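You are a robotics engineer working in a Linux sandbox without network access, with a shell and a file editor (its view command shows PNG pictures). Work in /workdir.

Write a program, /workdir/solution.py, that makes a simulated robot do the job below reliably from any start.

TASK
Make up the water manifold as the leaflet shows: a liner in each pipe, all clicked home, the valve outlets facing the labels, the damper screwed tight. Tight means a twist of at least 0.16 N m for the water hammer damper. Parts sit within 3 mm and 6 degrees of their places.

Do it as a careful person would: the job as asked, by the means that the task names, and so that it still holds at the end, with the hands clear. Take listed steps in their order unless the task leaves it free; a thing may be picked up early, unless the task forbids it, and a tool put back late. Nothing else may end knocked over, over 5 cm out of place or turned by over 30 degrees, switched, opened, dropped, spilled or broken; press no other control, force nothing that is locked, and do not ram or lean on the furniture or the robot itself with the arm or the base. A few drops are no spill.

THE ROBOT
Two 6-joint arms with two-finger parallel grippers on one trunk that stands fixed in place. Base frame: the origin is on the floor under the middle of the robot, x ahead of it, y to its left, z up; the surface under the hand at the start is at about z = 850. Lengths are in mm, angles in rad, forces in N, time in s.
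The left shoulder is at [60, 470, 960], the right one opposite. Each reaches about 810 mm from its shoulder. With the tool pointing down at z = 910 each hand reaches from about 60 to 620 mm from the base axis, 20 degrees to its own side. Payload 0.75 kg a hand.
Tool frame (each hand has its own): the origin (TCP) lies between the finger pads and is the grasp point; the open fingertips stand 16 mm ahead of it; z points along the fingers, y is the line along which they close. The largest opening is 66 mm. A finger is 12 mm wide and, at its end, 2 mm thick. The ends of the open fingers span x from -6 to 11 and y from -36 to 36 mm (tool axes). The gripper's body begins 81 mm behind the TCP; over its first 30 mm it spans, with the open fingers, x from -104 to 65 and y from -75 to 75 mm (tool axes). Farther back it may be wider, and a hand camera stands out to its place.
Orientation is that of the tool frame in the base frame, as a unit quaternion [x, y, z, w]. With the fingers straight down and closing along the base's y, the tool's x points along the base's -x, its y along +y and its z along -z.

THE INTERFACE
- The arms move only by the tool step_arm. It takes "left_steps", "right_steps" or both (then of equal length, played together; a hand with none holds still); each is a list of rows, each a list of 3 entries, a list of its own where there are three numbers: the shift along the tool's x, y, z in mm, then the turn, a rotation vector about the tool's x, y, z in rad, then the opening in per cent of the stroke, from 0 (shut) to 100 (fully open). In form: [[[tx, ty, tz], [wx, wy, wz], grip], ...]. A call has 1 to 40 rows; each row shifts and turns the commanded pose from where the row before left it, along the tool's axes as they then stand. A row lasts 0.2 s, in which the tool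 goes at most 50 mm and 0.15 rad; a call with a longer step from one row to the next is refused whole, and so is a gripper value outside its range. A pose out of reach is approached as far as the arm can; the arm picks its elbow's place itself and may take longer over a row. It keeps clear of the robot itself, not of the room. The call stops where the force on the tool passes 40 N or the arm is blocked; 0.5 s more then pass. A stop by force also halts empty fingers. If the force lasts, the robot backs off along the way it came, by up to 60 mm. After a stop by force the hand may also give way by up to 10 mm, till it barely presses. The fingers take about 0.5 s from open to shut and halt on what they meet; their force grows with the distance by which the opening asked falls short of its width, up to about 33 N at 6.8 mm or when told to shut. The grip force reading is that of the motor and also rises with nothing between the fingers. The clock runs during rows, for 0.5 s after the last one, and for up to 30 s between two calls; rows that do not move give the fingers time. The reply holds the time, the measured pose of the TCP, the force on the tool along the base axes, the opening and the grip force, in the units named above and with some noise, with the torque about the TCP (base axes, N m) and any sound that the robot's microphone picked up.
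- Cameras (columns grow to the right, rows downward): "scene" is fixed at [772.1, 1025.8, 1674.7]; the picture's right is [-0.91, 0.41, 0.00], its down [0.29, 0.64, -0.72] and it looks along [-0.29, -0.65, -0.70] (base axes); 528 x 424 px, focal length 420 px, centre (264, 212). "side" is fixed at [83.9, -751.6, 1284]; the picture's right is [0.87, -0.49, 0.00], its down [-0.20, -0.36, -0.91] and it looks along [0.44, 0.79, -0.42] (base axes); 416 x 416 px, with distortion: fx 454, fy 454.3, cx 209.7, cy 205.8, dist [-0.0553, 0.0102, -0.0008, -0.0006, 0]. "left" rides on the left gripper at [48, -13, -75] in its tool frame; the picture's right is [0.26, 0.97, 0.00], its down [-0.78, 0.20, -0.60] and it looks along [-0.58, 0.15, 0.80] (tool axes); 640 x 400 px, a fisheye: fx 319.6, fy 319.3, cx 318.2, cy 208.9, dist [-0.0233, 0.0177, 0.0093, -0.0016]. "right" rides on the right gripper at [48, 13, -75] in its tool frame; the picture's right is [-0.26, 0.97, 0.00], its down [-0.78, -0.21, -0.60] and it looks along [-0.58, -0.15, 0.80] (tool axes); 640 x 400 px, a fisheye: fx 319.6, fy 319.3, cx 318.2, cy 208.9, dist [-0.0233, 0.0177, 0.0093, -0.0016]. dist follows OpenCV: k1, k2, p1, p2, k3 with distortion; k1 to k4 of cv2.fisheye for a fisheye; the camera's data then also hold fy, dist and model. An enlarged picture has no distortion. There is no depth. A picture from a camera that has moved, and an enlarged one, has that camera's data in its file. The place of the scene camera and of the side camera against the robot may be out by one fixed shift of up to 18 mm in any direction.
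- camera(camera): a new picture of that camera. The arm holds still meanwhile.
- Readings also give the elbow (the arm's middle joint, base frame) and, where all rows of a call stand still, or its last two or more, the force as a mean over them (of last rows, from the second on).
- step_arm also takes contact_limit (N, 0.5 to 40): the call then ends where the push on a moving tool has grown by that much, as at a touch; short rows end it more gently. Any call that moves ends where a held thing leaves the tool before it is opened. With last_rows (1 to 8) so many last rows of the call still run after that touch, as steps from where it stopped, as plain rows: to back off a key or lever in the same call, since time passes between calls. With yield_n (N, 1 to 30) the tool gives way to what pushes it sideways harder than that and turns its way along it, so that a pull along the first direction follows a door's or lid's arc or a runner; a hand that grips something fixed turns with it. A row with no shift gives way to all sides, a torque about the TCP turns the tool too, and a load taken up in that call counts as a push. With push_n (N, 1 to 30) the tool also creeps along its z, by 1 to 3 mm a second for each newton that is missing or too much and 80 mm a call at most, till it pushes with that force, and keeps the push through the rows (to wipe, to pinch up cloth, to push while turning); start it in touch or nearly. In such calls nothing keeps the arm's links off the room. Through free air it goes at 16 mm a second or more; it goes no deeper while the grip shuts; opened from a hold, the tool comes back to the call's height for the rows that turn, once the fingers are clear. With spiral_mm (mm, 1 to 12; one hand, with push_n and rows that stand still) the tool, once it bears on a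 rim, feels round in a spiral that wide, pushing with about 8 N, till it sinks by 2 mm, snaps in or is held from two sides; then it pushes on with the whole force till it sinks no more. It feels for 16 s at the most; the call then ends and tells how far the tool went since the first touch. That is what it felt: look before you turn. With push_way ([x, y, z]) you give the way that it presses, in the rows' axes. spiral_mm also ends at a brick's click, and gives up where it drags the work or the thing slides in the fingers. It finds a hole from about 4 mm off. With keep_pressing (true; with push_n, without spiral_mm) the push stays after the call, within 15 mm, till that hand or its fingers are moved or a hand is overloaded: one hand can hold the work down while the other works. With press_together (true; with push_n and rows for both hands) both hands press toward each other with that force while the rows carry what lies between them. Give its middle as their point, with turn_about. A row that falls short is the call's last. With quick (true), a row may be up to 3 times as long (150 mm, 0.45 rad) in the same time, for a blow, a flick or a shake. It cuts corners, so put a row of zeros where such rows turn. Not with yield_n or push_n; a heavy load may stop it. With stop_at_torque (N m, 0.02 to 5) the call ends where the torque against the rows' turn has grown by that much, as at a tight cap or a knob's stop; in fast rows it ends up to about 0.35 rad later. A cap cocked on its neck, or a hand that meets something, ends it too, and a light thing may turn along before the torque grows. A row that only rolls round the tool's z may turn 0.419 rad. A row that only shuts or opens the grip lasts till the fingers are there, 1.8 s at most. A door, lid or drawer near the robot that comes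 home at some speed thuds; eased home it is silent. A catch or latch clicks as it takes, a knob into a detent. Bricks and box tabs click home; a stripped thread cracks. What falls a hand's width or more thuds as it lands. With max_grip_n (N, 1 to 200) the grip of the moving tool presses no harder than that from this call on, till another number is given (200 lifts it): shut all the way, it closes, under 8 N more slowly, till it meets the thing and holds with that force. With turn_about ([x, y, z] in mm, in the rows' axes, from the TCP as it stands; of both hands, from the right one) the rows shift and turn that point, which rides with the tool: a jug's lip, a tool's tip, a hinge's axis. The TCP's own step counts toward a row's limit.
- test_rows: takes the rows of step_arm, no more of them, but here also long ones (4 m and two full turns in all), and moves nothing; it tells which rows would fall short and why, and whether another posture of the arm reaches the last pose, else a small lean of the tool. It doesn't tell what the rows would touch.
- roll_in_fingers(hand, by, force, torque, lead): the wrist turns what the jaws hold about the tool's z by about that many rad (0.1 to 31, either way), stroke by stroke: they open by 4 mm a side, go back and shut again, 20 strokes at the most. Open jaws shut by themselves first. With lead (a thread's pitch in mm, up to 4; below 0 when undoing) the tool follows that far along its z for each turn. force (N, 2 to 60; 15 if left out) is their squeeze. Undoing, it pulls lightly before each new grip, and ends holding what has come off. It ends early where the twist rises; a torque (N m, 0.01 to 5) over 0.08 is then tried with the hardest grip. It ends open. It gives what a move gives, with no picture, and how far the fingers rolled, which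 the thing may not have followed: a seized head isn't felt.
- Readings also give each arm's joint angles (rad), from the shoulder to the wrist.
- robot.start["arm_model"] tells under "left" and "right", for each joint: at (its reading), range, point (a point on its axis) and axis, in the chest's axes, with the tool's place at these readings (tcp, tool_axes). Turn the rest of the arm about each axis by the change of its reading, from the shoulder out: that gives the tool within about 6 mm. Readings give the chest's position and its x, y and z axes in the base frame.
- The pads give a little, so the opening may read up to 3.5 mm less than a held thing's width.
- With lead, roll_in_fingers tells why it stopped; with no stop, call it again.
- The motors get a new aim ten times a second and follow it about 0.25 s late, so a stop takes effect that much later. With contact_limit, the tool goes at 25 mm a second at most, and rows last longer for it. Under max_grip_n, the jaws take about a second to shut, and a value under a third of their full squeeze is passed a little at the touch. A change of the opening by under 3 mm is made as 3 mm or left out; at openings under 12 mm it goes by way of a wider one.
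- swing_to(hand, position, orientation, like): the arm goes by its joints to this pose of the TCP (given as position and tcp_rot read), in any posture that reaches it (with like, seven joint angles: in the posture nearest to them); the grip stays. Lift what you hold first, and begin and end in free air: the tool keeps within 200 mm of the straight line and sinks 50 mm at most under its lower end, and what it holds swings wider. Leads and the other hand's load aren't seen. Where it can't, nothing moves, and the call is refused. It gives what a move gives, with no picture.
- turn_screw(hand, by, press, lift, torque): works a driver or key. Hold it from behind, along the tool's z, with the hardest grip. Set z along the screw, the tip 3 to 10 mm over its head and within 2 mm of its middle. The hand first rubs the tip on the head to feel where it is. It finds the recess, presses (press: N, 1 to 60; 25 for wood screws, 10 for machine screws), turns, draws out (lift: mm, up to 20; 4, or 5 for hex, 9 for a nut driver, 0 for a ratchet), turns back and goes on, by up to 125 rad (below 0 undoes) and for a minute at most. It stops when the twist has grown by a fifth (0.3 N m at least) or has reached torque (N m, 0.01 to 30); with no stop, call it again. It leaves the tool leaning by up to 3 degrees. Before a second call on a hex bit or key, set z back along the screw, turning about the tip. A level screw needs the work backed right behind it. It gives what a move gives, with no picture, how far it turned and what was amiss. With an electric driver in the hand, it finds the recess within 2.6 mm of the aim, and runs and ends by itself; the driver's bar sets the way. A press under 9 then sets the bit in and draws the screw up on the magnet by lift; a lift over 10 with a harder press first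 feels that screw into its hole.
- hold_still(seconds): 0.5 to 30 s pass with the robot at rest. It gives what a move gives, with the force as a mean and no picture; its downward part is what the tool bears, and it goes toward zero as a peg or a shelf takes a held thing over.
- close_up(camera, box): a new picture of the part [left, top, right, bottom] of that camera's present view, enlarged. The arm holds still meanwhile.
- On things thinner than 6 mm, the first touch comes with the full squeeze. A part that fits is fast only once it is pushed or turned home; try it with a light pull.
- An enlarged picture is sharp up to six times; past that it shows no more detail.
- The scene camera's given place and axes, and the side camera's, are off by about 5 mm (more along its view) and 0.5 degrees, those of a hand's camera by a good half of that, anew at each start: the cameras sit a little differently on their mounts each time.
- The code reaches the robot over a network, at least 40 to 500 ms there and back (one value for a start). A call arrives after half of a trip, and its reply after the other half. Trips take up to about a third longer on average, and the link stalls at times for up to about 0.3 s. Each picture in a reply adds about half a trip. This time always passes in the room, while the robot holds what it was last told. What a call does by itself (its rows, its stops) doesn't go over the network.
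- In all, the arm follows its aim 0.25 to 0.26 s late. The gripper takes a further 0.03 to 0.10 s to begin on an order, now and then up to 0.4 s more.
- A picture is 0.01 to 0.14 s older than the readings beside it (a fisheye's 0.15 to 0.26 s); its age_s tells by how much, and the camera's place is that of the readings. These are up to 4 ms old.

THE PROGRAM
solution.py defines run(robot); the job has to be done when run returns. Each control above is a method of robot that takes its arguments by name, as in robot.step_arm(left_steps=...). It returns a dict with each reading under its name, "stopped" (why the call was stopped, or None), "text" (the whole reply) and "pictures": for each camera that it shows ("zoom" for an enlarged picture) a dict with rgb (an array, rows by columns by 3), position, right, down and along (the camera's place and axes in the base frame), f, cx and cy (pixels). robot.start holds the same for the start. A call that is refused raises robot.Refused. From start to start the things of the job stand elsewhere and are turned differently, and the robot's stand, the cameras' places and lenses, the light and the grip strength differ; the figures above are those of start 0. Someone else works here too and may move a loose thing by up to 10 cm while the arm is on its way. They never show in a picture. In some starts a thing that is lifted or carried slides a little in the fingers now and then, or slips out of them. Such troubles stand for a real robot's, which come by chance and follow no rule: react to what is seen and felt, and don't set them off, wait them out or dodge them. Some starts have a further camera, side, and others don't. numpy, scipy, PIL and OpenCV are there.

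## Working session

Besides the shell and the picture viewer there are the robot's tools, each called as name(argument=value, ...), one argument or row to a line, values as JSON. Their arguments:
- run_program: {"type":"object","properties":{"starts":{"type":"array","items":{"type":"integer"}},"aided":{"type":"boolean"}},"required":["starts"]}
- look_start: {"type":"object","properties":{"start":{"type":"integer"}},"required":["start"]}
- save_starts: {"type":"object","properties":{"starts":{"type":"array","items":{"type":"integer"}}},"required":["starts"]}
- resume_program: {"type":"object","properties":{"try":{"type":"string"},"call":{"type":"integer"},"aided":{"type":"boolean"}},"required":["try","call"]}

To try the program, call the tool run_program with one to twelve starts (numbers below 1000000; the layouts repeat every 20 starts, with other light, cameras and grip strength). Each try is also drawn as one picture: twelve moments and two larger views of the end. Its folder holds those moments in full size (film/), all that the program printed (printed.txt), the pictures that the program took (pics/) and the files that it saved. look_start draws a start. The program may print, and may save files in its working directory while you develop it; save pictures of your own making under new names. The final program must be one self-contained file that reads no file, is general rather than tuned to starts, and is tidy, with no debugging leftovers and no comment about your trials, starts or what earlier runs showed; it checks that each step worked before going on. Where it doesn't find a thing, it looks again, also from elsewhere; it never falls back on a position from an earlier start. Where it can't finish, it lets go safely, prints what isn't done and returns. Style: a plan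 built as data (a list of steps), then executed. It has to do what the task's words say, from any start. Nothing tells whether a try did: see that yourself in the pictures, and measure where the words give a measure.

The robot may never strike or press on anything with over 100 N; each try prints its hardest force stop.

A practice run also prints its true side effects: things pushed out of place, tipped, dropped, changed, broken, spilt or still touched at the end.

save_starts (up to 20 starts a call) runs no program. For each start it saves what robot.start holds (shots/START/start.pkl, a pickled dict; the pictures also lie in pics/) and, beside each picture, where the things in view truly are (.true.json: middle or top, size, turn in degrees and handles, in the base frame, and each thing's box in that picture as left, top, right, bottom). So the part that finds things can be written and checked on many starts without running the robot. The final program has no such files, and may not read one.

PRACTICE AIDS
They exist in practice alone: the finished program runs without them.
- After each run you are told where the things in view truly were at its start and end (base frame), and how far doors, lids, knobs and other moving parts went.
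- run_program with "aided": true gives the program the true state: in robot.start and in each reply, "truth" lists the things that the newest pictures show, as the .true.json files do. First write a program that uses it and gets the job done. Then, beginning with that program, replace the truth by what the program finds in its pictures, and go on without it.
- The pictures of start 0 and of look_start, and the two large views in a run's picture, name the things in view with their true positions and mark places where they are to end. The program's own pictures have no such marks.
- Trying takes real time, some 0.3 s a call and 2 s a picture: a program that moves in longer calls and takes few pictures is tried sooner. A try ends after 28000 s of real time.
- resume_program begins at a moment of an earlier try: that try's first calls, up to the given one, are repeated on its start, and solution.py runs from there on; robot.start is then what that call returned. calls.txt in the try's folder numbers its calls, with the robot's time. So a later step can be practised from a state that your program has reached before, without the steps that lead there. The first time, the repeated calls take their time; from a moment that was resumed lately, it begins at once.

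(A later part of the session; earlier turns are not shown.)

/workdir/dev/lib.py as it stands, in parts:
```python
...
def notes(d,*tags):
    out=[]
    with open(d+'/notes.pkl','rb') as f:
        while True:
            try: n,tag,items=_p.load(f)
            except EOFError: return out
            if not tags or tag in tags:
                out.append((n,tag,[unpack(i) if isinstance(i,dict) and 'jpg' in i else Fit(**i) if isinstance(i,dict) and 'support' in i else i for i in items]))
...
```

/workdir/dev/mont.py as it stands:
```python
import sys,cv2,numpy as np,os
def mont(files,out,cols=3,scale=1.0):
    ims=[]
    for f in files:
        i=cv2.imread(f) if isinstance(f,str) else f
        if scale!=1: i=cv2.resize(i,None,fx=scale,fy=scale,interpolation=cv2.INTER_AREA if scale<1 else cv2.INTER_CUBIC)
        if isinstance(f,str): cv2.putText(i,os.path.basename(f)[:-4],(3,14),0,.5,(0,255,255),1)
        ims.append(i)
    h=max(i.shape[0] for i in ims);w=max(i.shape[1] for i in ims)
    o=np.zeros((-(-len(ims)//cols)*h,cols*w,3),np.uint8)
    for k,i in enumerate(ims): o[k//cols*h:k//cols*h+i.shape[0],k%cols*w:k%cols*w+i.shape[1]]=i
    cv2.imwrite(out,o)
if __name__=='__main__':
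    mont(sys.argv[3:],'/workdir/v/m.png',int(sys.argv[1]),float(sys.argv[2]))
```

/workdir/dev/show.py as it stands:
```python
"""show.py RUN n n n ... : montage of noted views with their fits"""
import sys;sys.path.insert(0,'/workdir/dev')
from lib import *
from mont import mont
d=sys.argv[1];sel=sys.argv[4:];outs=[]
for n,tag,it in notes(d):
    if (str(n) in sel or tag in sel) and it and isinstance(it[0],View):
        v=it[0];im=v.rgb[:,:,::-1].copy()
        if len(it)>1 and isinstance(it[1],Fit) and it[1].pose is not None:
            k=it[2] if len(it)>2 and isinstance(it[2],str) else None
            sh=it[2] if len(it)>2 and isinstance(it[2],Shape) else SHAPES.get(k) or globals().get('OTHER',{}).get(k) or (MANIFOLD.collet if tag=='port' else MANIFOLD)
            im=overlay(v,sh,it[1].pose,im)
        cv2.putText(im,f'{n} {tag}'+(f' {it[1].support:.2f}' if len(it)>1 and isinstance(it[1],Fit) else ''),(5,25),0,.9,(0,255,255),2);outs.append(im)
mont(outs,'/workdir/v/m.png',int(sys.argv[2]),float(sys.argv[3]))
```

```bash
cd /workdir && cat > dev/n.sh <<'E'
#!/bin/bash
# n.sh RUN from to : notes without the bulk
awk -v a=${2:-0} -v b=${3:-99999} '$1>=a && $1<=b' /workdir/runs/$1/notes.txt | grep -v " tile \| sight \| lower \| roll \| press \| tighten " | sed 's/np.float64//g; s/  */ /g' | cut -c1-${4:-190}
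E
cat > dev/m.sh <<'E'
#!/bin/bash
awk -v a=${2:-0} -v b=${3:-99999} '$1>=a && $1<=b' /workdir/runs/$1/moves.txt | sed 's/step_arm {} //; s/  */ /g' | cut -c1-${4:-220}
E
chmod +x dev/*.sh; dev/n.sh 023_start0 | head -50; grep -h "heard\|STOP" runs/023_start0/moves.txt | cut -c1-250
```

```text
1 spot view fit 0.92/536
45 leaflet fit 0.73/567 [245.65 438.85 853.34] view
46 things stop end 0.94 [ 385. -373. 863.] 89; liner 0.94 [460. 166. 863.] 0; liner 0.93 [500. 161. 863.] 1; liner 0.92 [406. 157. 863.] 0; valve 0.91 [ 276. -191. 863.] 90; liner 0.90 [400.
47 STEP damper on the damper port 140.90 cp 0 call 102
48 hold damper [ 373.19 -192.09 866.12] right side 180.00 0.00 36 3.17
49 inspect view fit 0.76/229 damper [-0.58 -0.35 1.36 2.46 -0.83 0.56]
50 second view fit 0.77/450 damper [ 0.06 0.12 -0.01 0.6 -0.54 -0.37]
51 take damper 30.40 33.00 [-0.9, -1.1, -0.7]
52 seat view fit 0.80/197 damper [-102.55 39.11 -103.42 -34.39 -0.79 6.8 ] [-0.49 -0.29 0.18] [ 1. -0. 0.]
53 meeting 4 426 4.74 ((330, -70, 1010), 130, 60, 30)
54 seat view fit 0.86/197 damper [-102.87 39.17 -103.27 -34.88 -1.08 6.98] [0.46 1.42 0.94] [ 1. -0. -0.]
55 taker view fit 0.86/153 damper [ 0.22 0.65 0.02 -1.02 1.67 1.54]
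56 taker view fit 0.66/317 damper [-0.26 0.2 -0.05 -0.13 0.26 -0.87]
57 take damper 30.40 33.20 [-3.3, 7.5, 0.8]
58 seat view fit 0.96/141 damper [ 72.58 -164.57 -0.4 2.28 -0.63 69.44] [ 0.74 0.22 -2.79] [ 0. -0. -1.]
59 yaw 90.00 -0.55
60 seat view fit 0.94/141 damper [-72.81 164.55 -0.33 3.02 -0.41 66.65] [-0.8 0.84 -0.06] [ 0. -0. -1.]
61 target view fit 0.78/104 [ 0.02 0.03 0. -0.81 -0.19 1. ]
101 base view fit 0.93/376 [-0.08 0.25 -0.57 -2.45 -0.78 -0.28]
102 fitted view fit 0.93/174 damper [ 0.39 0.6 36.86 -0.52 0.59 0.91] [0.93, 0.93, 0.93, 0.48] True
103 STEP long pipe on the washer port 352.90 cp 1 call 227
104 hold long pipe [391.11 404.8 919.83] left top 270.00 25.00 113 1.48
105 inspect view fit 0.97/277 long pipe [ 1.22 -0.84 -1.05 1.08 2.88 0.61]
106 second view fit 0.89/552 long pipe [-0.01 0.07 0.08 -0.17 -0.06 -0.7 ]
107 take long pipe 13.60 32.90 [-2.6, 1.2, 0.0]
108 seat view fit 0.97/331 long pipe [112.24 114.19 24.09 -46.93 3.17 107.28] [-9.45 4.84 -6.48] [ 0.5 -0.08 -0.86]
109 set down long pipe left 1 [234. -60.] 150.00 1.62
110 seat view fit 0.99/331 long pipe [107.96 109.36 24.49 -56.38 8.01 100.8 ] [-1.25 0.29 -0.34] [ 0.5 -0.08 -0.86]
127 hold long pipe [257.75 -61.27 914.23] left top 285.00 -8.00 113 0.55
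128 inspect view fit 0.09/268 long pipe [ 0.05 0.21 0.58 -0.87 2.3 -0.18]
129 TROUBLE long pipe on the washer port the long pipe is not where it was seen
163 confirm long pipe [190.5 468.92 858.91] [(0.34132217011755617)] []
165 confirm long pipe [190.5 468.92 858.91] [(0.34132217011755617)] []
218 left step_arm {'stop_at_torque': 0.15} 5 t 342.6 [310.77  26.66 983.46] F [2.8, -5.4, 6.2] op 30.4 33.3 STOP stopped in row 2 (left hand): the torque grew by the amount asked; the commanded pose is now the measured one stopped in row 2 (left hand
```

View /workdir/runs/023_start0/film.png

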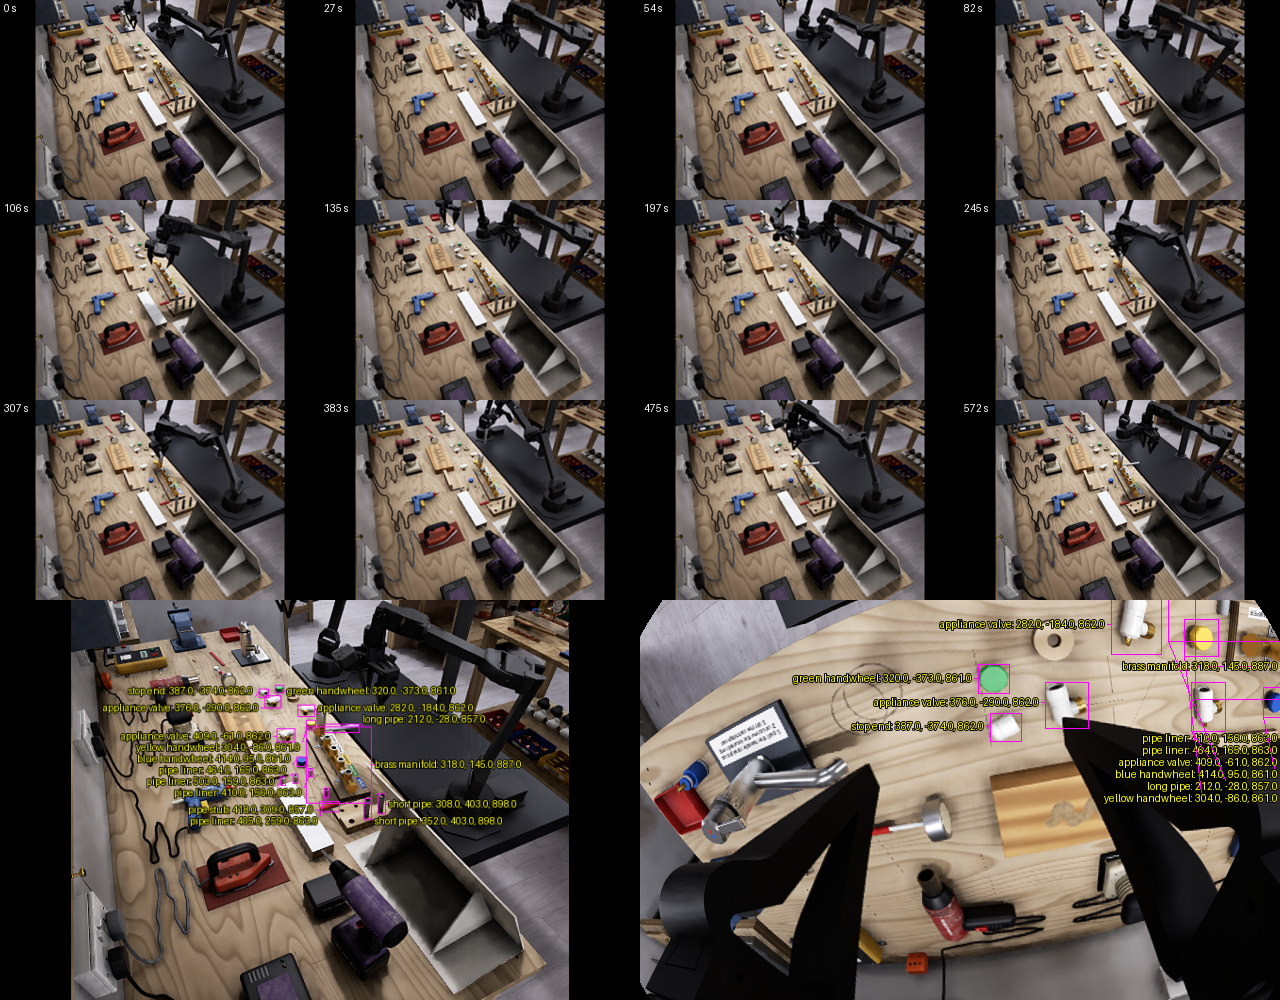

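```bash
cd /workdir && python3 dev/show.py runs/023_start0 3 .8 105 106 108 110 128 56; dev/m.sh 023_start0 228 262; dev/n.sh 023_start9 47 400 | grep -v "second\|base \|yaw" | head -90
```

```text
228 left 18 t 358.4 [ 390.56 398.46 1071.93] F [-6.3, 2.5, -3.7] op 31.2 0.1 
229 left 2 t 359.5 [ 393.34 401.38 1059.12] F [1.9, -0.9, 3.7] op 31.2 0.1 
231 left 2 t 361.3 [ 392.29 401.37 1048.7 ] F [0.4, -0.4, 3.4] op 31.2 0.0 
232 left 4 t 362.8 [ 392.41 401.38 1000.59] F [1.3, 0.2, 3.5] op 31.2 0.1 
233 left 1 t 363.6 [391.75 401.61 998.09] F [3.2, -2.2, 2.6] op 31.2 0.1 
234 left 1 t 364.5 [391.95 401.52 997.89] F [3.9, -2.0, 2.1] op 31.2 0.0 
235 left 1 t 365.4 [391.85 401.51 997.88] F [2.2, -0.7, -0.9] op 31.2 0.1 
237 left 4 t 367.4 [391.31 400.09 980.86] F [1.4, 0.2, 3.3] op 31.2 0.2 
238 left 1 t 368.3 [391.5 399.75 975.23] F [0.3, 0.2, 3.2] op 31.2 0.0 
239 left 1 t 369.2 [391.22 400.08 974.25] F [0.0, 0.3, 1.7] op 31.2 0.0 
240 left 1 t 370.3 [389.41 402.7 972.68] F [-3.2, 0.7, -0.5] op 31.2 0.0 
241 left 1 t 371.4 [389.59 403.2 972.77] F [-2.6, 1.2, 0.0] op 13.6 32.9 
242 left 6 t 373.2 [ 390.75 402.26 1016.01] F [1.4, 0.1, -4.3] op 13.6 32.7 
244 left 25 t 382.9 [ 228.74 -56.22 1125.42] F [-2.2, 11.2, -4.9] op 13.6 33.4 
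245 left 7 t 385.0 [231.22 -64.8 983.7 ] F [1.4, -13.0, 1.7] op 13.6 33.2 
247 left 2 t 386.8 [233.02 -60.09 973.83] F [2.9, -13.2, 0.7] op 13.6 33.2 
248 left 1 t 387.7 [233.12 -60.21 974.04] F [0.9, -8.3, -0.5] op 13.6 33.1 
249 left 1 t 388.5 [233.28 -61.48 974.34] F [0.6, -9.1, 0.7] op 13.6 33.4 
250 left 1 t 389.4 [234.26 -60.84 973.7 ] F [0.4, -8.6, 1.0] op 13.6 33.2 
251 left 1 t 390.3 [234.12 -60.14 971.01] F [1.0, -9.6, 0.5] op 13.6 32.6 
252 left 1 t 391.2 [234.13 -60.04 970.91] F [1.4, -7.4, 0.8] op 13.6 33.2 
253 left 1 t 392.1 [234.14 -60.03 970.82] F [0.5, -6.0, 1.4] op 13.6 33.2 
254 left 1 t 393.1 [233.21 -59.94 970.27] F [0.4, 4.6, -1.5] op 13.6 33.2 
255 left 1 t 394.0 [232.72 -60.36 970.49] F [-0.4, 0.8, 1.6] op 13.6 33.2 
256 left 1 t 394.9 [232.08 -60.79 968.17] F [-1.7, 6.9, 0.4] op 13.6 33.3 
257 left 1 t 395.8 [233. -61.01 967.22] F [-0.1, 2.6, 2.0] op 13.6 33.2 
258 left 1 t 396.6 [233.03 -62.07 966.29] F [0.7, -2.3, 2.4] op 13.6 33.1 
259 left 1 t 397.5 [233.28 -62.06 964.61] F [0.1, -0.6, 3.2] op 13.6 32.5 
260 left 1 t 398.4 [233.31 -62.57 964.57] F [0.3, -3.1, 6.7] op 13.6 33.0 
261 left 1 t 399.3 [233.3 -63.28 964.38] F [-0.1, -3.9, 7.4] op 13.6 33.2 
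262 left 1 t 400.2 [233.16 -63.42 964.26] F [0.3, -8.3, 11.7] op 13.6 32.7 
48 confirm liner [354.37 433.62 863.67] [(0.6702576874088375)] []
50 confirm liner [354.37 433.62 863.67] [(0.6702576874088375)] []
52 confirm liner [639.86 422.73 854.88] [(0.42603553570561886), (0.29328912577875627), (0.31156002326866555)] []
54 confirm liner [639.86 422.73 854.88] [(0.42603553570561886), (0.29328912577875627), (0.31156002326866555), (0.294378718395329)] []
56 confirm liner [640.21 424.15 855.45] [(0.4081090219562971), (0.39966233772297444), (0.3021256841857305), (0.4748613630980197)] []
58 confirm liner [640.21 424.15 855.45] [(0.4081090219562971), (0.39966233772297444), (0.3021256841857305), (0.4748613630980197), (0.3548942152288628), (0.37829820948415815), (0.498520601770
60 confirm yellow wheel [254.31 -81.49 859.76] [(0.8199359635705445)] []
62 confirm yellow wheel [254.31 -81.49 859.76] [(0.8199359635705445), (0.6841533538413878), (0.4100512446176567), (0.4467772516031455)] [array([253.85, -82.14, 860.59])]
63 things stop end 0.93 [ 418. -195. 862.] 89; green wheel 0.83 [ 261. -201. 861.] 0; liner 0.81 [440. 189. 863.] 0; valve 0.80 [404. -93. 862.] 90; liner 0.80 [433. 63. 863.] 1; valve 0.79 
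64 STEP damper on the damper port 190.60 cp 0 call 115
65 hold damper [ 399.82 -331.16 865.24] right side 180.00 0.00 36 5.35
66 inspect view fit 0.83/233 damper [0.62 0.11 1.03 0.6 0.33 0.81]
68 take damper 30.70 33.00 [-1.1, -1.6, 2.2]
69 seat view fit 0.78/186 damper [-103.12 38.36 -104.06 -34. 1.7 6.52] [-0.54 -1.75 1.03] [ 1. 0.02 -0.01]
70 meeting 4 426 4.73 ((330, -70, 1010), 130, 60, 30)
71 seat view fit 0.85/184 damper [-104.08 38.24 -102.18 -34.54 -0.05 7.54] [ 1.1 -0.26 -0.66] [ 1. 0.01 -0. ]
72 taker view fit 0.85/148 damper [ 1.92 -2.16 20. -0.3 2.84 0.54]
73 taker view fit 0.77/315 damper [-0.72 1.8 20.36 -2.05 -1.44 0.91]
74 take damper 30.70 32.90 [-4.7, 9.1, -0.3]
75 seat view fit 0.92/137 damper [ 14.68 -179.34 0.8 2.05 1.82 67.24] [ 1.53 -0.1 0.26] [-0.02 0. -1. ]
76 TROUBLE damper on the damper port the damper cannot be brought to its place as it is held
77 set down damper left 1 [234. -24.] 300.00 1.42
86 hold damper [234.7 -25.64 891.29] left top 285.00 0.00 62 0.07
87 inspect view fit 0.86/148 damper [-0.82 0.64 -0.56 -1.96 -0.29 0.45]
89 take damper 30.40 33.40 [-2.6, 5.1, -0.1]
90 seat view fit 0.92/132 damper [ 67.64 166.59 0.78 -0.2 0.35 67.2 ] [-0.44 -0.64 -0.03] [ 0.01 0.03 -1. ]
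92 seat view fit 0.94/133 damper [-123.67 -129.7 -2.6 -0.64 -0.29 67.17] [1.02 0.33 0.24] [ 0.01 0.03 -1. ]
93 target view fit 0.79/104 [-0.07 -0.07 0. 0.74 -1.34 1.5 ]
101 TROUBLE damper on the damper port the damper met the rim
103 seat view fit 0.90/132 damper [-123.95 -129.31 -2.56 0.38 0.04 67.41] [ 0.35 -0.6 -0.23] [ 0.02 0.03 -1. ]
104 target view fit 0.71/104 [-0.02 0.01 0. -0.3 -0.22 0.82]
144 fitted view fit 0.93/165 damper [ 0.12 0.63 20.61 -0.17 0.24 0.65] [0.92, 0.93, 0.93, 0.42] True
145 STEP long pipe on the washer port 425.00 cp 1 call 278
146 hold long pipe [397.41 404.33 918.94] left top 345.00 8.00 113 0.81
147 inspect view fit 0.95/270 long pipe [-0.43 1.23 0.83 -3.03 -0.73 -2.02]
149 take long pipe 13.20 32.90 [-3.2, 0.1, 0.1]
150 seat view fit 0.97/287 long pipe [ 23.78 172.54 2.24 -10.34 -0.6 118.57] [-3.65 0.47 -2.44] [ 0.14 0. -0.99]
152 seat view fit 0.96/288 long pipe [ 23.53 170.46 1.88 -13.99 -0.13 116.13] [ 0.26 -0.37 0.01] [ 0.14 0. -0.99]
153 target view fit 0.81/69 [ 0.05 -0.01 0. -1.37 1.06 0.72]
174 fitted view fit 0.95/291 long pipe [-0.08 0.48 -0.02 0.46 -0.1 1.15] [0.94, 0.95, 0.7, 0.69] True
175 STEP short pipe on the sink port 475.40 cp 2 call 321
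176 hold short pipe [309.82 403.67 896.94] left top 195.00 16.00 69 1.14
177 inspect view fit 0.91/184 short pipe [ 2.36 -1.14 1.58 1.24 2.85 -1.12]
179 take short pipe 13.20 33.40 [2.4, -1.5, 0.7]
180 seat view fit 0.95/173 short pipe [176.57 20.09 22.55 -14.28 -2.11 74.13] [-1.79 2.67 0.31] [ 0.26 0.01 -0.97]
182 seat view fit 0.95/172 short pipe [175.88 20.27 23.42 -16.07 0.56 74.44] [ 1.22 -1.03 0.69] [ 0.22 -0.01 -0.97]
183 target view fit 0.82/69 [ 0.03 -0. -0. -1.21 1.41 0.18]
207 fitted view fit 0.97/205 short pipe [-0.02 -0.03 -0.01 0.26 -0.21 0.44] [0.97, 0.97, 0.59, 0.53] True
208 STEP short pipe on the dishes port 536.00 cp 3 call 369
209 hold short pipe [353.69 404.43 896.94] left top 285.00 16.00 69 1.15
210 inspect view fit 0.94/184 short pipe [ 2.49 1.9 -0.29 -3.53 2.83 -1.34]
212 take short pipe 13.20 32.90 [0.9, 0.0, -1.0]
213 seat view fit 0.94/176 short pipe [103.67 132.78 14.39 -16.03 -0.56 73.33] [-2.12 0.5 -1.76] [ 0.28 0.02 -0.96]
215 seat view fit 0.81/184 short pipe [102.83 131.62 15.72 -18.15 -0.06 71.56] [ 2.54 -3.19 -0.14] [ 0.25 0.05 -0.97]
216 target view fit 0.89/69 [ 0.03 -0.04 0. 0.16 0.11 -0.57]
229 TROUBLE short pipe on the dishes port the short pipe met the rim
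231 seat view fit 0.93/177 short pipe [103.84 133.81 16.48 -15.6 -3.25 71.43] [-2.04 4.1 0.18] [ 0.28 0.01 -0.96]
232 target view fit 0.80/69 [-0.03 -0.06 -0. 0.45 0.07 0.96]
245 fitted view fit 0.96/204 short pipe [ 0.46 0.47 -0.01 -0.09 0.19 -0.06] [0.96, 0.96, 0.56, 0.5] True
246 STEP pipe stub on the spare port 599.90 cp 4 call 423
247 hold pipe stub [438.75 347.03 856.74] left side 180.00 0.00 8 9.80
248 inspect view fit 0.88/210 pipe stub [-0.01 -1.42 -0. 4.01 -0.74 -0.5 ]
249 marks 0.17400026 4.374418
251 take pipe stub 13.40 33.00 [-1.3, 2.1, 11.1]
252 seat view fit 0.95/157 pipe stub [127.13 0.64 126.91 -7.11 1.15 10.03] [-0.34 0.24 -0.42] [ 1. 0.01 -0.01]
253 set down pipe stub left 0 [234. -24.] 210.00 1.45
254 seat view fit 0.95/154 pipe stub [127.8 1.16 126.56 -7.45 1.39 9.61] [ 0.91 -0.39 -0.47] [1. 0.01 0.02]
262 hold pipe stub [235.27 -27.41 856.85] right side 180.00 0.00 16 3.54
263 inspect view fit 0.95/203 pipe stub [-0.61 0.18 0. 2.21 -0.43 1.53]
264 marks 0.20629692 4.0847197
266 take pipe stub 13.40 33.20 [0.3, 0.7, 2.9]
267 seat view fit 0.98/142 pipe stub [126.06 2.09 126.85 -15.6 1.18 9.96] [ 0.65 -0.36 -0.66] [ 1. -0. 0.01]
268 meeting 4 404 4.67 ((330, -70, 1010), 110, 60, 0)
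269 seat view fit 0.93/152 pipe stub [125.83 1.73 126.9 -14.95 0.83 9.3 ] [ 0.79 -0.73 0.56] [ 1. 0. -0.02]
270 taker view fit 0.83/233 pipe stub [ 0.31 1.59 0. -2.25 -1.07 0.15]
271 taker view fit 0.64/466 pipe stub [ 0.09 0.26 -0. 0.59 -0.52 -2.71]
272 take pipe stub 13.40 32.90 [2.2, -4.7, 2.7]
273 seat view fit 0.85/149 pipe stub [179.7 3.46 0.55 -0.47 1.29 48.94] [ 0.09 -0.2 0.99] [ 0.01 -0. -1. ]
275 seat view fit 0.90/149 pipe stub [179.92 3.47 0.63 -0.38 1.09 49.93] [ 0.79 0.44 -0.4 ] [ 0.01 -0. -1. ]
276 target view fit 0.85/67 [-0.07 -0.02 -0. 0.38 -0.05 -0.45]
299 fitted view fit 0.89/153 pipe stub [-0.08 -0.58 0.01 -0.62 0.14 -2.15] [0.89, 0.89, 0.51, 0.47] True
300 STEP liner on the sink port 735.20 cp 5 call 515
301 hold liner [440.15 189.06 862.59] left top 330.00 0.00 26 0.03
302 flip view fit 0.54/124 liner
303 inspect view fit 0.96/142 liner [-0.21 -0.04 -0.02 -0.82 0.83 0.67]
305 take liner 12.80 32.80 [-4.2, 2.4, 3.6]
306 seat view fit 0.98/120 liner [ 47.34 173.57 -0.01 0.69 0.3 33.58] [-0.04 0.21 0.32] [ 0.01 -0. -1. ]
308 seat view fit 0.92/121 liner [ 47.29 173.27 0.08 0.65 0.51 33.9 ] [ 0.01 -0.01 0.96] [ 0. 0. -1.]
309 target view fit 0.98/88 [ 0.02 -0.09 -0. 0.14 -0.87 -0.32]
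319 lined view fit 0.94/108 fit 0.52/71
```

View /workdir/v/m.png

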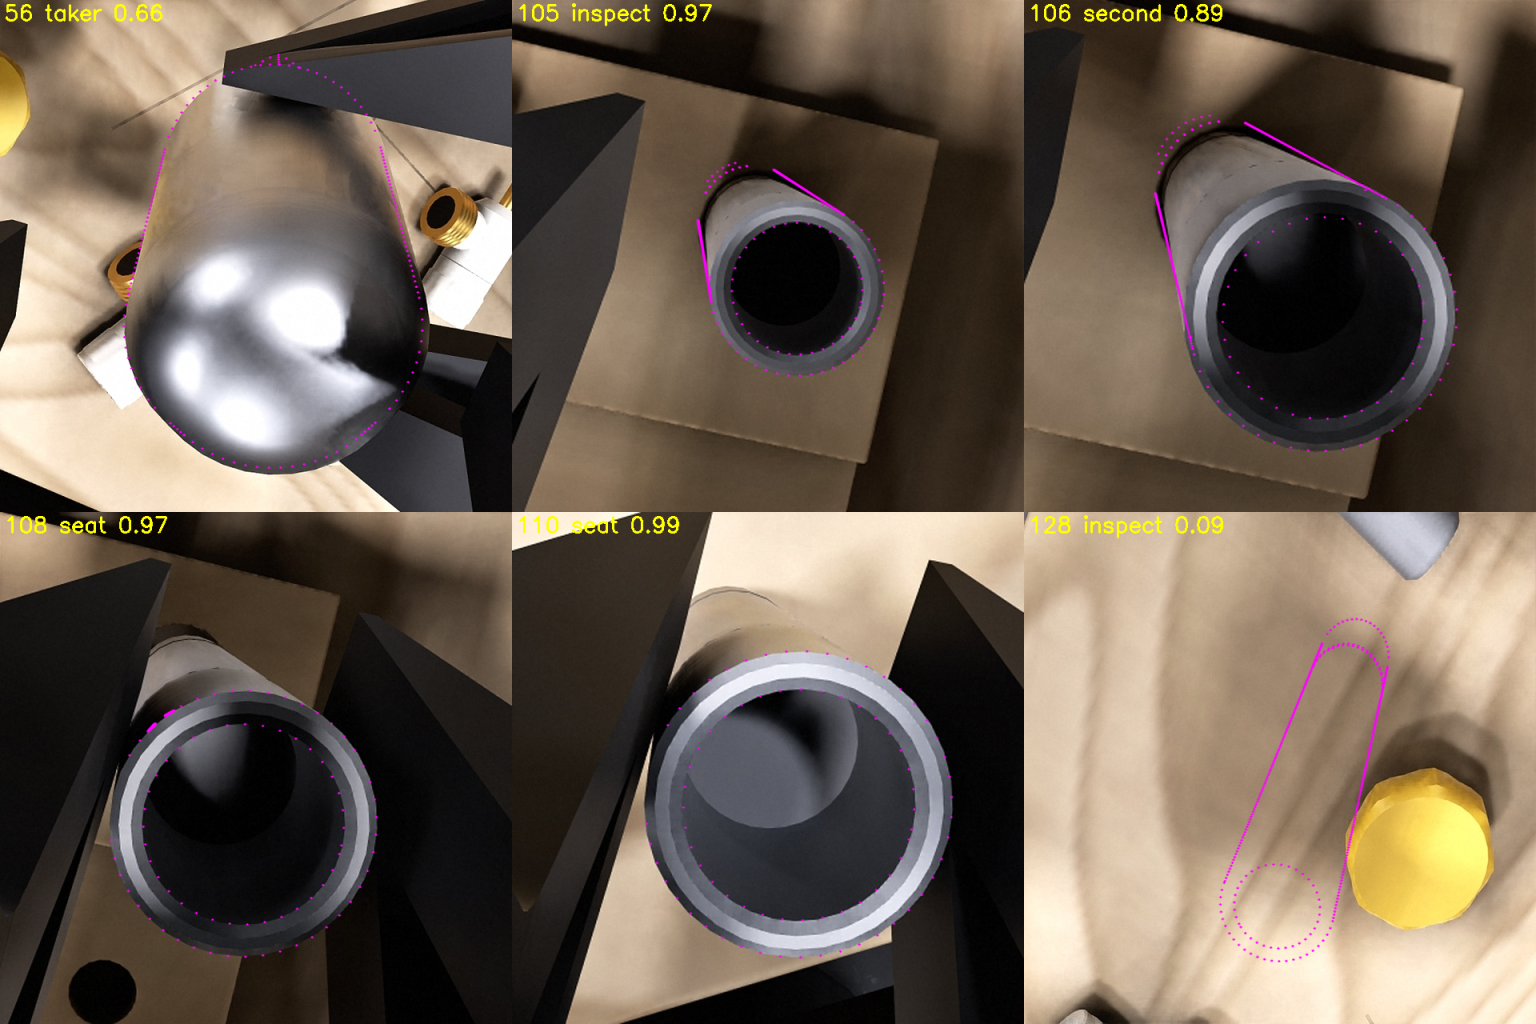

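```bash
cd /workdir && dev/n.sh 023_start9 319 400 | grep -v "second\|base \|yaw\|flip" | head -24;  grep " lower " runs/023_start9/notes.txt | sed -n '9,16p' | cut -c1-120; echo; dev/n.sh 023_start1 46 400 | grep -v "second\|flip" | head -40; grep -h "heard\|STOP" runs/023_start1/moves.txt | cut -c1-450
```

```text
319 lined view fit 0.94/108 fit 0.52/71
320 fitted view fit 0.97/93 liner [ 0.3 1.72 -0. 0.43 -0.03 0.9 ] [0.97, 0.97, 0.15, 0.14] False
321 STEP liner on the washer port 775.80 cp 6 call 549
322 hold liner [432.53 63.01 862.59] left top 345.00 0.00 26 0.13
324 inspect view fit 0.95/146 liner [-0.11 -0.74 0.18 -0.12 -0.01 0.9 ]
326 take liner 12.80 33.30 [1.8, -1.8, 4.8]
327 seat view fit 0.92/120 liner [ -23.65 -178.41 -0.08 2.32 0.24 35.07] [-0.3 -0.48 0.93] [ 0. 0. -1.]
329 seat view fit 0.94/119 liner [ 23.68 178.28 0.19 2.02 -0.25 36. ] [-0.38 -0.07 0.06] [ 0. 0. -1.]
330 target view fit 0.99/87 [-0.05 -0.05 -0. -1.08 -2.3 -0.43]
347 lined view fit 0.93/108 fit 0.52/70
348 fitted view fit 0.95/93 liner [ 0.17 1.46 -0. 0.37 -0.08 0.56] [0.95, 0.95, 0.31, 0.28] False
349 STEP liner on the dishes port 822.30 cp 7 call 589
350 hold liner [258.05 188.22 862.59] left top 225.00 0.00 26 0.45
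352 inspect view fit 0.94/143 liner [-0.8 0.42 0.05 -0.68 -0.38 2.12]
354 take liner 12.80 33.10 [0.0, 0.9, 5.2]
355 seat view fit 0.97/115 liner [165.85 68.78 1.57 0.67 -0.1 33.92] [-0.27 -0.14 0.75] [ 0.02 0.05 -1. ]
357 seat view fit 0.96/115 liner [-164.07 -68.03 -3.73 0.4 -0.24 34.67] [-1.11 -1.47 -0.26] [ 0.02 0.06 -1. ]
358 target view fit 0.99/87 [-0.05 -0.08 0. -0.55 -1.28 -0.17]
379 lined view fit 0.93/108 fit 0.50/69
380 fitted view fit 0.99/93 liner [ 0.66 0.74 -0. 0.15 -0.34 0.11] [0.99, 0.99, 0.13, 0.11] False
381 STEP liner on the spare port 879.70 cp 8 call 633
382 hold liner [640.51 423.22 855.4 ] left side 180.00 -8.00 5 20.66
383 TROUBLE liner on the spare port no free way for the left hand
384 hold liner [640.51 423.22 855.4 ] left side 180.00 -8.00 5 20.66
94 lower [-3.13 -1.75 -2.37] [10.5, -16.5, 4.6] [-0.82 -0.29 -0.61]
95 lower [-3.28 -1.78 -2.46] [7.8, -15.7, 6.2] [-0.48  0.04 -0.66]
96 lower [-2.9  -1.73 -2.64] [7.3, -14.0, 6.6] [-0.22  0.05 -0.67]
97 lower [-2.79 -1.73 -2.63] [7.1, -12.5, 7.8] [-0.12  0.1  -0.58]
98 lower [-2.84 -1.75 -2.63] [5.9, -11.5, 8.6] [-0.02  0.16 -0.53]
99 lower [-2.75 -1.75 -2.72] [4.7, -10.5, 8.9] [ 0.08  0.22 -0.54]
100 lower [-2.71 -1.78 -2.71] [4.7, -10.7, 11.6] [ 0.28  0.33 -0.56]
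105 lower [-2.49 -2.87 24.1 ] [1.8, -2.2, 2.2] [ 1.78 -0.   -0.36]

47 confirm long pipe [378.46 451.14 932.29] [(0.5727741052790466), (0.7837014660946938), (0.44473129574833226)] [array([376.29, 450.7 , 923.91])]
48 things stop end 0.81 [ 272. -372. 867.] 89; liner 0.81 [438. 374. 868.] 0; liner 0.81 [469. 208. 868.] 1; green wheel 0.78 [ 258. -182. 866.] 1; valve 0.78 [ 379. -199. 867.] 90; liner 0.
49 STEP damper on the damper port 160.60 cp 0 call 101
50 hold damper [ 297.03 -103.73 870.21] right side 180.00 -8.00 36 4.21
51 inspect view fit 0.83/203 damper [ 0.02 -0.62 20.73 0.05 -0.63 0.16]
53 take damper 30.70 33.50 [-2.4, -3.9, 0.1]
54 seat view fit 0.85/201 damper [-111.45 41.39 -96.57 -35.77 2.23 10.13] [ 0.02 -2.35 0.82] [ 0.99 0.01 -0.14]
55 meeting 4 368 4.72 ((330, -70, 1010), 130, 60, 30)
56 seat view fit 0.86/200 damper [-112.05 40.68 -97.01 -35.76 -0.11 10.95] [0.32 0.22 0.19] [ 0.99 0. -0.14]
57 taker view fit 0.88/151 damper [ 0.2 0.45 20.26 1.65 2.56 0.54]
58 taker view fit 0.58/316 damper [-0.17 0.33 1.04 0.7 0.14 -2.94]
59 take damper 30.70 32.60 [-3.3, 11.2, -0.5]
60 seat view fit 0.91/133 damper [ 43.71 -174.07 0.42 3.62 1.32 68.65] [ 0.46 0.6 -4.33] [ 0. -0. -1.]
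61 yaw 90.00 -0.55
62 seat view fit 0.92/133 damper [ 15.78 179.28 -0.4 4.08 1.93 64.32] [ 1.42 -1.99 -0.99] [-0. -0. -1.]
63 target view fit 0.71/104 [ 0.03 0.01 -0. 0.45 -1.27 1.07]
195 TROUBLE damper on the damper port the left hand was stopped
196 yaw 45.00 -0.36
197 seat view fit 0.43/158 damper [ -17.36 -179.15 0.46 5.5 -0.07 63.33] [ 0.65 -6.32 -0.98] [ 0.05 0.04 -1. ]
198 target view fit 0.22/104 [ 0. -0. -0. -5.77 0.03 0.07]
199 spot view fit 0.80/509
200 TROUBLE damper on the damper port the place for the damper was not where it had been
201 yaw 45.00 -0.36
202 seat view fit 0.52/133 damper [ 49.67 170.48 4.49 6.15 -6.39 62.35] [-9.08 -3.26 4.6 ] [ 0.1 0.06 -0.99]
203 target view fit 0.10/104 [-0. 0. -0. -1.61 -4.61 0.02]
204 spot view fit 0.84/519
205 TROUBLE damper on the damper port the place for the damper was not where it had been
206 yaw 45.00 -0.34
207 seat view fit 0.55/116 damper [ 49.66 167.99 7.86 -2.93 -9.64 66.95] [-6.14 -3.91 -0.88] [ 0.14 0.09 -0.99]
208 target view fit 0.11/104 [-0. -0. 0. 1.97 -3.08 0.01]
209 spot view fit 0.83/523
210 TROUBLE damper on the damper port the place for the damper was not where it had been
211 yaw 45.00 -0.33
212 seat view fit 0.59/108 damper [ 48.22 166.63 11.34 -9.07 -13.56 66.07] [-7.32 -3.3 -2.91] [ 0.2 0.11 -0.97]
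213 target view fit 0.13/104 [-0. 0. -0. 2.15 -2.5 -0. ]
214 spot view fit 0.83/517
215 TROUBLE damper on the damper port the place for the damper was not where it had been
216 set down damper left 1 [294. -36.] 180.00 2.09
217 seat view fit 0.16/100 damper [ 98.04 142.97 17.76 -16.38 -16.85 63.15] [-3.29 -1.29 -5.29] [ 0.21 0.15 -0.97]
218 TROUBLE damper on the damper port the damper does not sit as expected in the fingers
162 left step_arm {'stop_at_torque': 0.15} 5 t 247.1 [328.44  53.56 987.05] F [-3.5, 3.9, -5.0] op 28.4 33.3 STOP stopped in row 5 (left hand): the torque grew by the amount asked; the commanded pose is now the measured one head pan, tilt: [0.07, 1.087] | stopped in row 5 (left hand): the torque grew by the amount asked; the commanded pose is now the measured one
299 left step_arm {} 1 t 400.2 [351.97  66.27 995.89] F [-5.0, 8.0, -3.9] op 42.3 0.0 STOP stopped in row 1 (left hand): the arm was blocked (hand on something outside); the commanded pose is now the measured one head pan, tilt: [0.07, 1.087] | stopped in row 1 (left hand): the arm was blocked (hand on something outside); the commanded pose is now the measured one
```

```bash
cd /workdir && dev/n.sh 023_start2 46 400 | grep -v "second\|flip\|base\|target\|yaw" | sed -n '1,14p;44,64p'; grep -h "STOP" runs/023_start2/moves.txt | cut -c1-420 | sed -n '1,2p;8,9p'; grep -h "heard" runs/023_start2/moves.txt | cut -c1-200;  echo; dev/n.sh 023_start3 | tail -4; dev/m.sh 023_start3 | tail -8
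```

```text
46 things liner 0.91 [462. 262. 864.] 1; liner 0.89 [313. 529. 870.] 1; liner 0.89 [276. 152. 864.] 0; liner 0.88 [467. 209. 864.] 0; yellow wheel 0.82 [ 318. -318. 862.] 1; valve 0.82 [ 401
47 STEP damper on the damper port 121.20 cp 0 call 99
48 hold damper [ 484.53 -123.24 866.27] right side 180.00 0.00 36 3.62
49 inspect view fit 0.80/229 damper [-0.12 -0.15 -0.44 2.2 -1.91 -0.39]
51 TROUBLE damper on the damper port the right hand was stopped
52 hold damper [ 484.78 -124.08 862.24] right side 180.00 0.00 36 5.75
53 inspect view fit 0.81/228 damper [ 0.4 0.6 -0.17 -1.09 1.26 0.12]
55 TROUBLE damper on the damper port the right hand was stopped
56 hold damper [ 484.42 -124.31 862.62] right side 180.00 0.00 36 7.75
57 inspect view fit 0.78/228 damper [ 0.14 0.14 -0.15 -3.31 3.25 1.8 ]
59 TROUBLE damper on the damper port the right hand was stopped
60 hold damper [ 483.71 -123.92 863.84] right side 180.00 0.00 36 9.75
61 inspect view fit 0.80/235 damper [ 1.96 2.68 0.69 -2.19 0.83 -0.13]
63 TROUBLE damper on the damper port the right hand was stopped
164 seat view fit 0.92/222 short pipe [ -67.27 -165.69 -0.97 2.31 -1.2 75.8 ] [-1.25 1.08 -1.37] [ 0.01 -0. -1. ]
166 seat view fit 0.93/222 short pipe [ 67.52 166.33 0.02 1.06 -0.12 74.43] [ 0.06 0.32 -0.84] [ 0.01 -0. -1. ]
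191 fitted view fit 0.98/203 short pipe [ 0.05 0.27 0. -0.12 -0.04 0.3 ] [0.98, 0.98, 0.56, 0.55] True
192 STEP short pipe on the dishes port 452.10 cp 3 call 367
193 hold short pipe [390.9 476.46 897.97] left top 210.00 0.00 69 0.43
194 inspect view fit 0.84/182 short pipe [ 0.22 -0.22 0.18 -4.26 0.61 -0.02]
196 take short pipe 13.70 32.60 [-2.6, -0.9, 0.3]
197 seat view fit 0.94/225 short pipe [173.19 47.61 2.08 1.7 -0.5 75.43] [ 3.74 0.16 -2.97] [-0.01 0.02 -1. ]
199 seat view fit 0.95/223 short pipe [-172.48 -47.8 0.64 5.44 -0.35 72.46] [-1.86 -0.52 -0.36] [-0.01 0.01 -1. ]
225 fitted view fit 0.99/207 short pipe [ 0.37 0.33 0.01 -0.11 0.52 -0.13] [0.99, 0.99, 0.62, 0.61] True
226 STEP pipe stub on the spare port 504.30 cp 4 call 417
227 hold pipe stub [342.63 394.33 857.77] left side 0.00 -8.00 8 14.02
228 inspect view fit 0.88/238 pipe stub [-0.25 0.68 -0. -0.39 -0.17 0.8 ]
229 marks 0.2622199 5.478757
231 TROUBLE pipe stub on the spare port the left hand was stopped
232 hold pipe stub [343.43 394.18 857.72] left side 0.00 -8.00 8 16.09
233 inspect view fit 0.89/240 pipe stub [-0.08 0.53 -0. 0.14 0.07 -0.98]
234 marks 0.2452898 5.3752055
236 TROUBLE pipe stub on the spare port the left hand was stopped
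237 hold pipe stub [342.13 394.6 858.27] left side 0.00 -8.00 8 17.99
238 inspect view fit 0.89/240 pipe stub [ 0.04 -0.12 0. 0.53 -0.16 1.3 ]
108 right step_arm {} 5 t 161.2 [ 487.37 -128.04  905.21] F [-4.5, -2.8, 1.6] op 47.5 0.0 STOP stopped in row 3 (right hand): the force on the tool passed its limit at 45 N (the readings are from after the stop); the commanded pose is now the measured one stopped in row 3 (right hand): the force on the tool passed its limit at 45 N (the readings are from after the stop); the commanded pose is now the measured one
118 right step_arm {} 1 t 171.6 [ 484.77 -126.99  892.77] F [-7.0, -4.6, -0.1] op 47.5 0.0 STOP stopped in row 1 (right hand): the force on the tool passed its limit at 46 N (the readings are from after the stop); the commanded pose is now the measured one stopped in row 1 (right hand): the force on the tool passed its limit at 46 N (the readings are from after the stop); the commanded pose is now the measured one
425 left step_arm {} 4 t 514.7 [325.49 397.32 883.41] F [-1.2, -0.3, 3.3] op 31.7 0.0 STOP stopped in row 4 (left hand): the force on the tool passed its limit at 47 N (the readings are from after the stop); the commanded pose is now the measured one stopped in row 4 (left hand): the force on the tool passed its limit at 47 N (the readings are from after the stop); the commanded pose is now the measured one
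435 left step_arm {} 4 t 524.6 [325.01 396.46 883.61] F [-0.6, 0.4, 7.5] op 31.7 0.1 STOP stopped in row 4 (left hand): the force on the tool passed its limit at 42 N (the readings are from after the stop); the commanded pose is now the measured one stopped in row 4 (left hand): the force on the tool passed its limit at 42 N (the readings are from after the stop); the commanded pose is now the measured one
317 left step_arm {} 1 t 402.2 [ 371.31  261.54 1022.31] F [3.2, 0.0, 29.0] op 13.0 32.7  heard: snap
361 left step_arm {} 1 t 445.8 [369.05 319.02 977.53] F [3.1, 0.9, 29.8] op 13.7 33.0  heard: snap
411 left step_arm {} 1 t 498.6 [372.99 198.28 974.99] F [2.4, 0.4, 28.4] op 13.7 32.3  heard: snap
510 left step_arm {} 1 t 609.7 [217.99 -62.5  857.9 ] F [0.5, -5.3, -0.3] op 29.5 0.1  heard: thud, thud, thud

230 seat view fit 0.65/151 pipe stub [-179.99 2.95 -0.07 0.97 -0.45 53.83] [0.59 0.24 1.08] [-0.01 0. -1. ]
231 target view fit 0.86/69 [-0.04 -0.05 0. 0.14 0.35 0.63]
256 base view fit 0.93/192 [ 0. 0.39 -0.03 0.33 0.11 0.28]
257 fitted view fit 0.82/152 pipe stub [-0.6 -1.45 0. -0.17 0.38 -3.01] [0.82, 0.5, 0.52, 0.53] False
469 left 1 t 612.7 [439.09 179.97 974.68] F [-4.2, 3.3, 17.7] op 0.0 25.1 
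470 left 1 t 613.5 [439.19 179.88 974.58] F [1.4, -2.3, 25.9] op 0.0 26.0 
471 left 1 t 614.3 [439.19 179.78 974.47] F [0.6, -1.9, 30.0] op 0.0 25.9 
472 left 1 t 615.1 [439.08 179.63 974.36] F [-4.4, 1.9, 29.6] op 0.0 25.5 
473 left 1 t 615.9 [438.68 180.07 974.39] F [-6.9, 4.2, 33.4] op 0.0 25.7 
474 left 1 t 616.7 [438.78 179.88 974.18] F [-4.7, 2.8, 38.4] op 0.0 25.7 
475 left 9 t 619.3 [ 281.27 251.74 1118.7 ] F [5.7, -5.7, 3.6] op 0.0 26.6 
476 right 2 t 620.4 [ 269.65 -400.44 1152.95] F [0.1, 0.1, 2.9] op 29.7 0.0 
```

```bash
cd /workdir && awk '$1>=63 && $1<=196' runs/023_start1/notes.txt | sed 's/  */ /g' | cut -c1-130 | head -70; grep -h "heard" runs/023_start3/moves.txt runs/023_start5/moves.txt runs/023_start9/moves.txt| cut -c1-140; python3 dev/show.py runs/023_start3 3 .7 230 231 257 226 227 228
```

```text
63 target view fit 0.71/104 [ 0.03 0.01 -0. 0.45 -1.27 1.07]
64 lower [ 0.67 4.49 18.92] [-3.4, 5.2, -0.7] [-0.67 -0.67 0.27]
65 lower [ 3.42 0.72 17.15] [-6.2, 10.4, 0.2] [-0.75 -0.57 0.33]
66 lower [ 0.57 -0.09 14.75] [-6.5, 9.9, -0.4] [-0.12 0.08 -0.01]
67 lower [ 0.71 -0.56 14.76] [-0.9, 1.9, 0.4] [-0.13 -0.09 -0.01]
68 lower [-0.24 -0.01 11.54] [-5.7, 7.9, 0.1] [0.11 0.18 0. ]
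69 lower [-0.29 -1.4 9.18] [2.7, -4.6, 2.5] [ 0.18 -0.06 0.01]
70 lower [-0.79 -0.69 5.06] [4.0, -5.0, 1.7] [0.27 0.18 0.03]
71 lower [-0.7 -0.92 -0.14] [5.7, -8.2, 1.9] [ 0.27 0.18 -0.02]
72 lower [-0.7 -0.82 -0.34] [4.1, -5.8, 0.1] [ 0.27 0.18 -0.01]
73 lower [-0.21 0.87 -4.9 ] [6.6, -10.6, 0.4] [0.18 0.57 0.01]
74 roll 0.99 [-0.13 4.25 57.18] [4.1, -6.0, 0.3] [-0.18, -0.01, 0.06] False
75 roll 1.98 [-3.05 2.25 56.86] [4.7, -10.0, 1.6] [0.04, 0.24, 0.08] False
76 roll 2.99 [-6.83 0.23 56.58] [0.3, -6.3, 1.3] [-0.34, -0.12, 0.04] False
77 roll 3.99 [-9.45 1.2 56.51] [-2.3, -2.6, 0.0] [-0.43, -0.47, 0.04] False
78 roll 4.99 [-9.31 4.4 56.62] [-2.5, -2.7, 5.4] [-0.12, -0.04, 0.06] False
79 roll 5.87 [-11.95 -3.12 56.77] [-3.5, 3.9, -5.0] [-0.35, -0.43, -0.06] True
80 tighten 0.02 0.10 0.05
81 tighten 0.04 0.12 0.05
82 tighten 0.04 0.15 0.05
83 tighten 0.05 0.14 0.05
84 tighten 0.05 0.13 0.05
85 tighten 0.04 0.10 0.05
86 tighten 0.04 0.11 0.05
87 tighten 0.05 0.09 0.05
88 tighten 0.04 0.18 0.05
89 tighten 0.04 0.10 0.05
90 tighten 0.04 0.17 0.05
91 tighten 0.05 0.14 0.05
92 tighten 0.05 0.10 0.05
93 tighten 0.04 0.15 0.05
94 tighten 0.05 0.12 0.05
95 tighten 0.04 0.11 0.05
96 tighten 0.05 0.17 0.05
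97 tighten 0.04 0.14 0.05
98 tighten 0.04 0.16 0.05
99 tighten 0.05 0.17 0.05
100 tighten 0.04 0.21 0.05
101 tighten 0.04 0.18 0.05
102 tighten 0.05 0.14 0.05
103 tighten 0.04 0.16 0.05
104 tighten 0.05 0.11 0.05
105 tighten 0.04 0.16 0.05
106 tighten 0.05 0.14 0.05
107 tighten 0.04 0.13 0.05
108 tighten 0.05 0.14 0.05
109 tighten 0.04 0.14 0.05
110 tighten 0.05 0.15 0.05
111 tighten 0.05 0.12 0.05
112 tighten 0.04 0.11 0.05
113 tighten 0.05 0.09 0.05
114 tighten 0.04 0.04 0.05
115 tighten 0.05 0.08 0.05
116 tighten 0.04 0.07 0.05
117 tighten 0.04 0.08 0.05
118 tighten 0.05 0.08 0.05
119 tighten 0.05 0.06 0.05
120 tighten 0.05 0.07 0.05
121 tighten 0.04 0.05 0.05
122 tighten 0.04 0.09 0.05
123 tighten 0.04 0.12 0.05
124 tighten 0.04 0.06 0.05
125 tighten 0.04 0.06 0.05
126 tighten 0.04 0.03 0.05
127 tighten 0.05 0.07 0.05
128 tighten 0.05 0.04 0.05
129 tighten 0.05 0.03 0.05
130 tighten 0.04 0.04 0.05
131 tighten 0.05 0.04 0.05
132 tighten 0.04 0.07 0.05
256 left step_arm {} 1 t 364.9 [ 435.61  300.24 1020.98] F [3.6, -1.8, 29.9] op 13.0 33.0  heard: snap
294 left step_arm {} 1 t 405.8 [434.92 362.52 973.8 ] F [0.0, -4.6, 29.1] op 13.9 32.7  heard: snap
345 left step_arm {} 1 t 463.1 [439.81 236.54 974.72] F [3.8, -1.4, 21.2] op 13.2 33.0  heard: snap
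298 left step_arm {} 1 t 522.1 [ 354.44  200.71 1046.46] F [4.9, -4.8, 25.5] op 0.0 25.9  heard: snap
341 left step_arm {} 1 t 588.2 [352.19 262.73 978.62] F [0.8, -4.5, 24.8] op 12.9 33.0  heard: snap
386 left step_arm {} 1 t 654.3 [357.58 137.36 974.9 ] F [-4.1, 2.2, 36.8] op 13.3 32.6  heard: snap
480 left step_arm {} 1 t 809.8 [350.12  83.57 952.96] F [2.9, -6.2, 27.7] op 12.9 32.9  heard: snap
315 left step_arm {} 1 t 469.3 [ 346.87  190.89 1018.08] F [2.1, -3.9, 22.4] op 13.2 33.1  head pan, tilt: [0.045, 0.948] | heard: snap
363 left step_arm {} 1 t 529.6 [345.68 253.63 976.35] F [-0.7, -7.7, 28.1] op 13.0 33.0  head pan, tilt: [0.045, 0.948] | heard: snap
417 left step_arm {} 1 t 593.5 [343.46 126.24 974.56] F [3.4, 4.2, 28.0] op 13.2 33.1  head pan, tilt: [0.045, 0.948] | heard: snap
509 left step_arm {} 1 t 729.2 [341.71  69.2  950.72] F [6.0, -8.8, 19.6] op 13.4 32.9  head pan, tilt: [0.045, 0.948] | heard: snap
```

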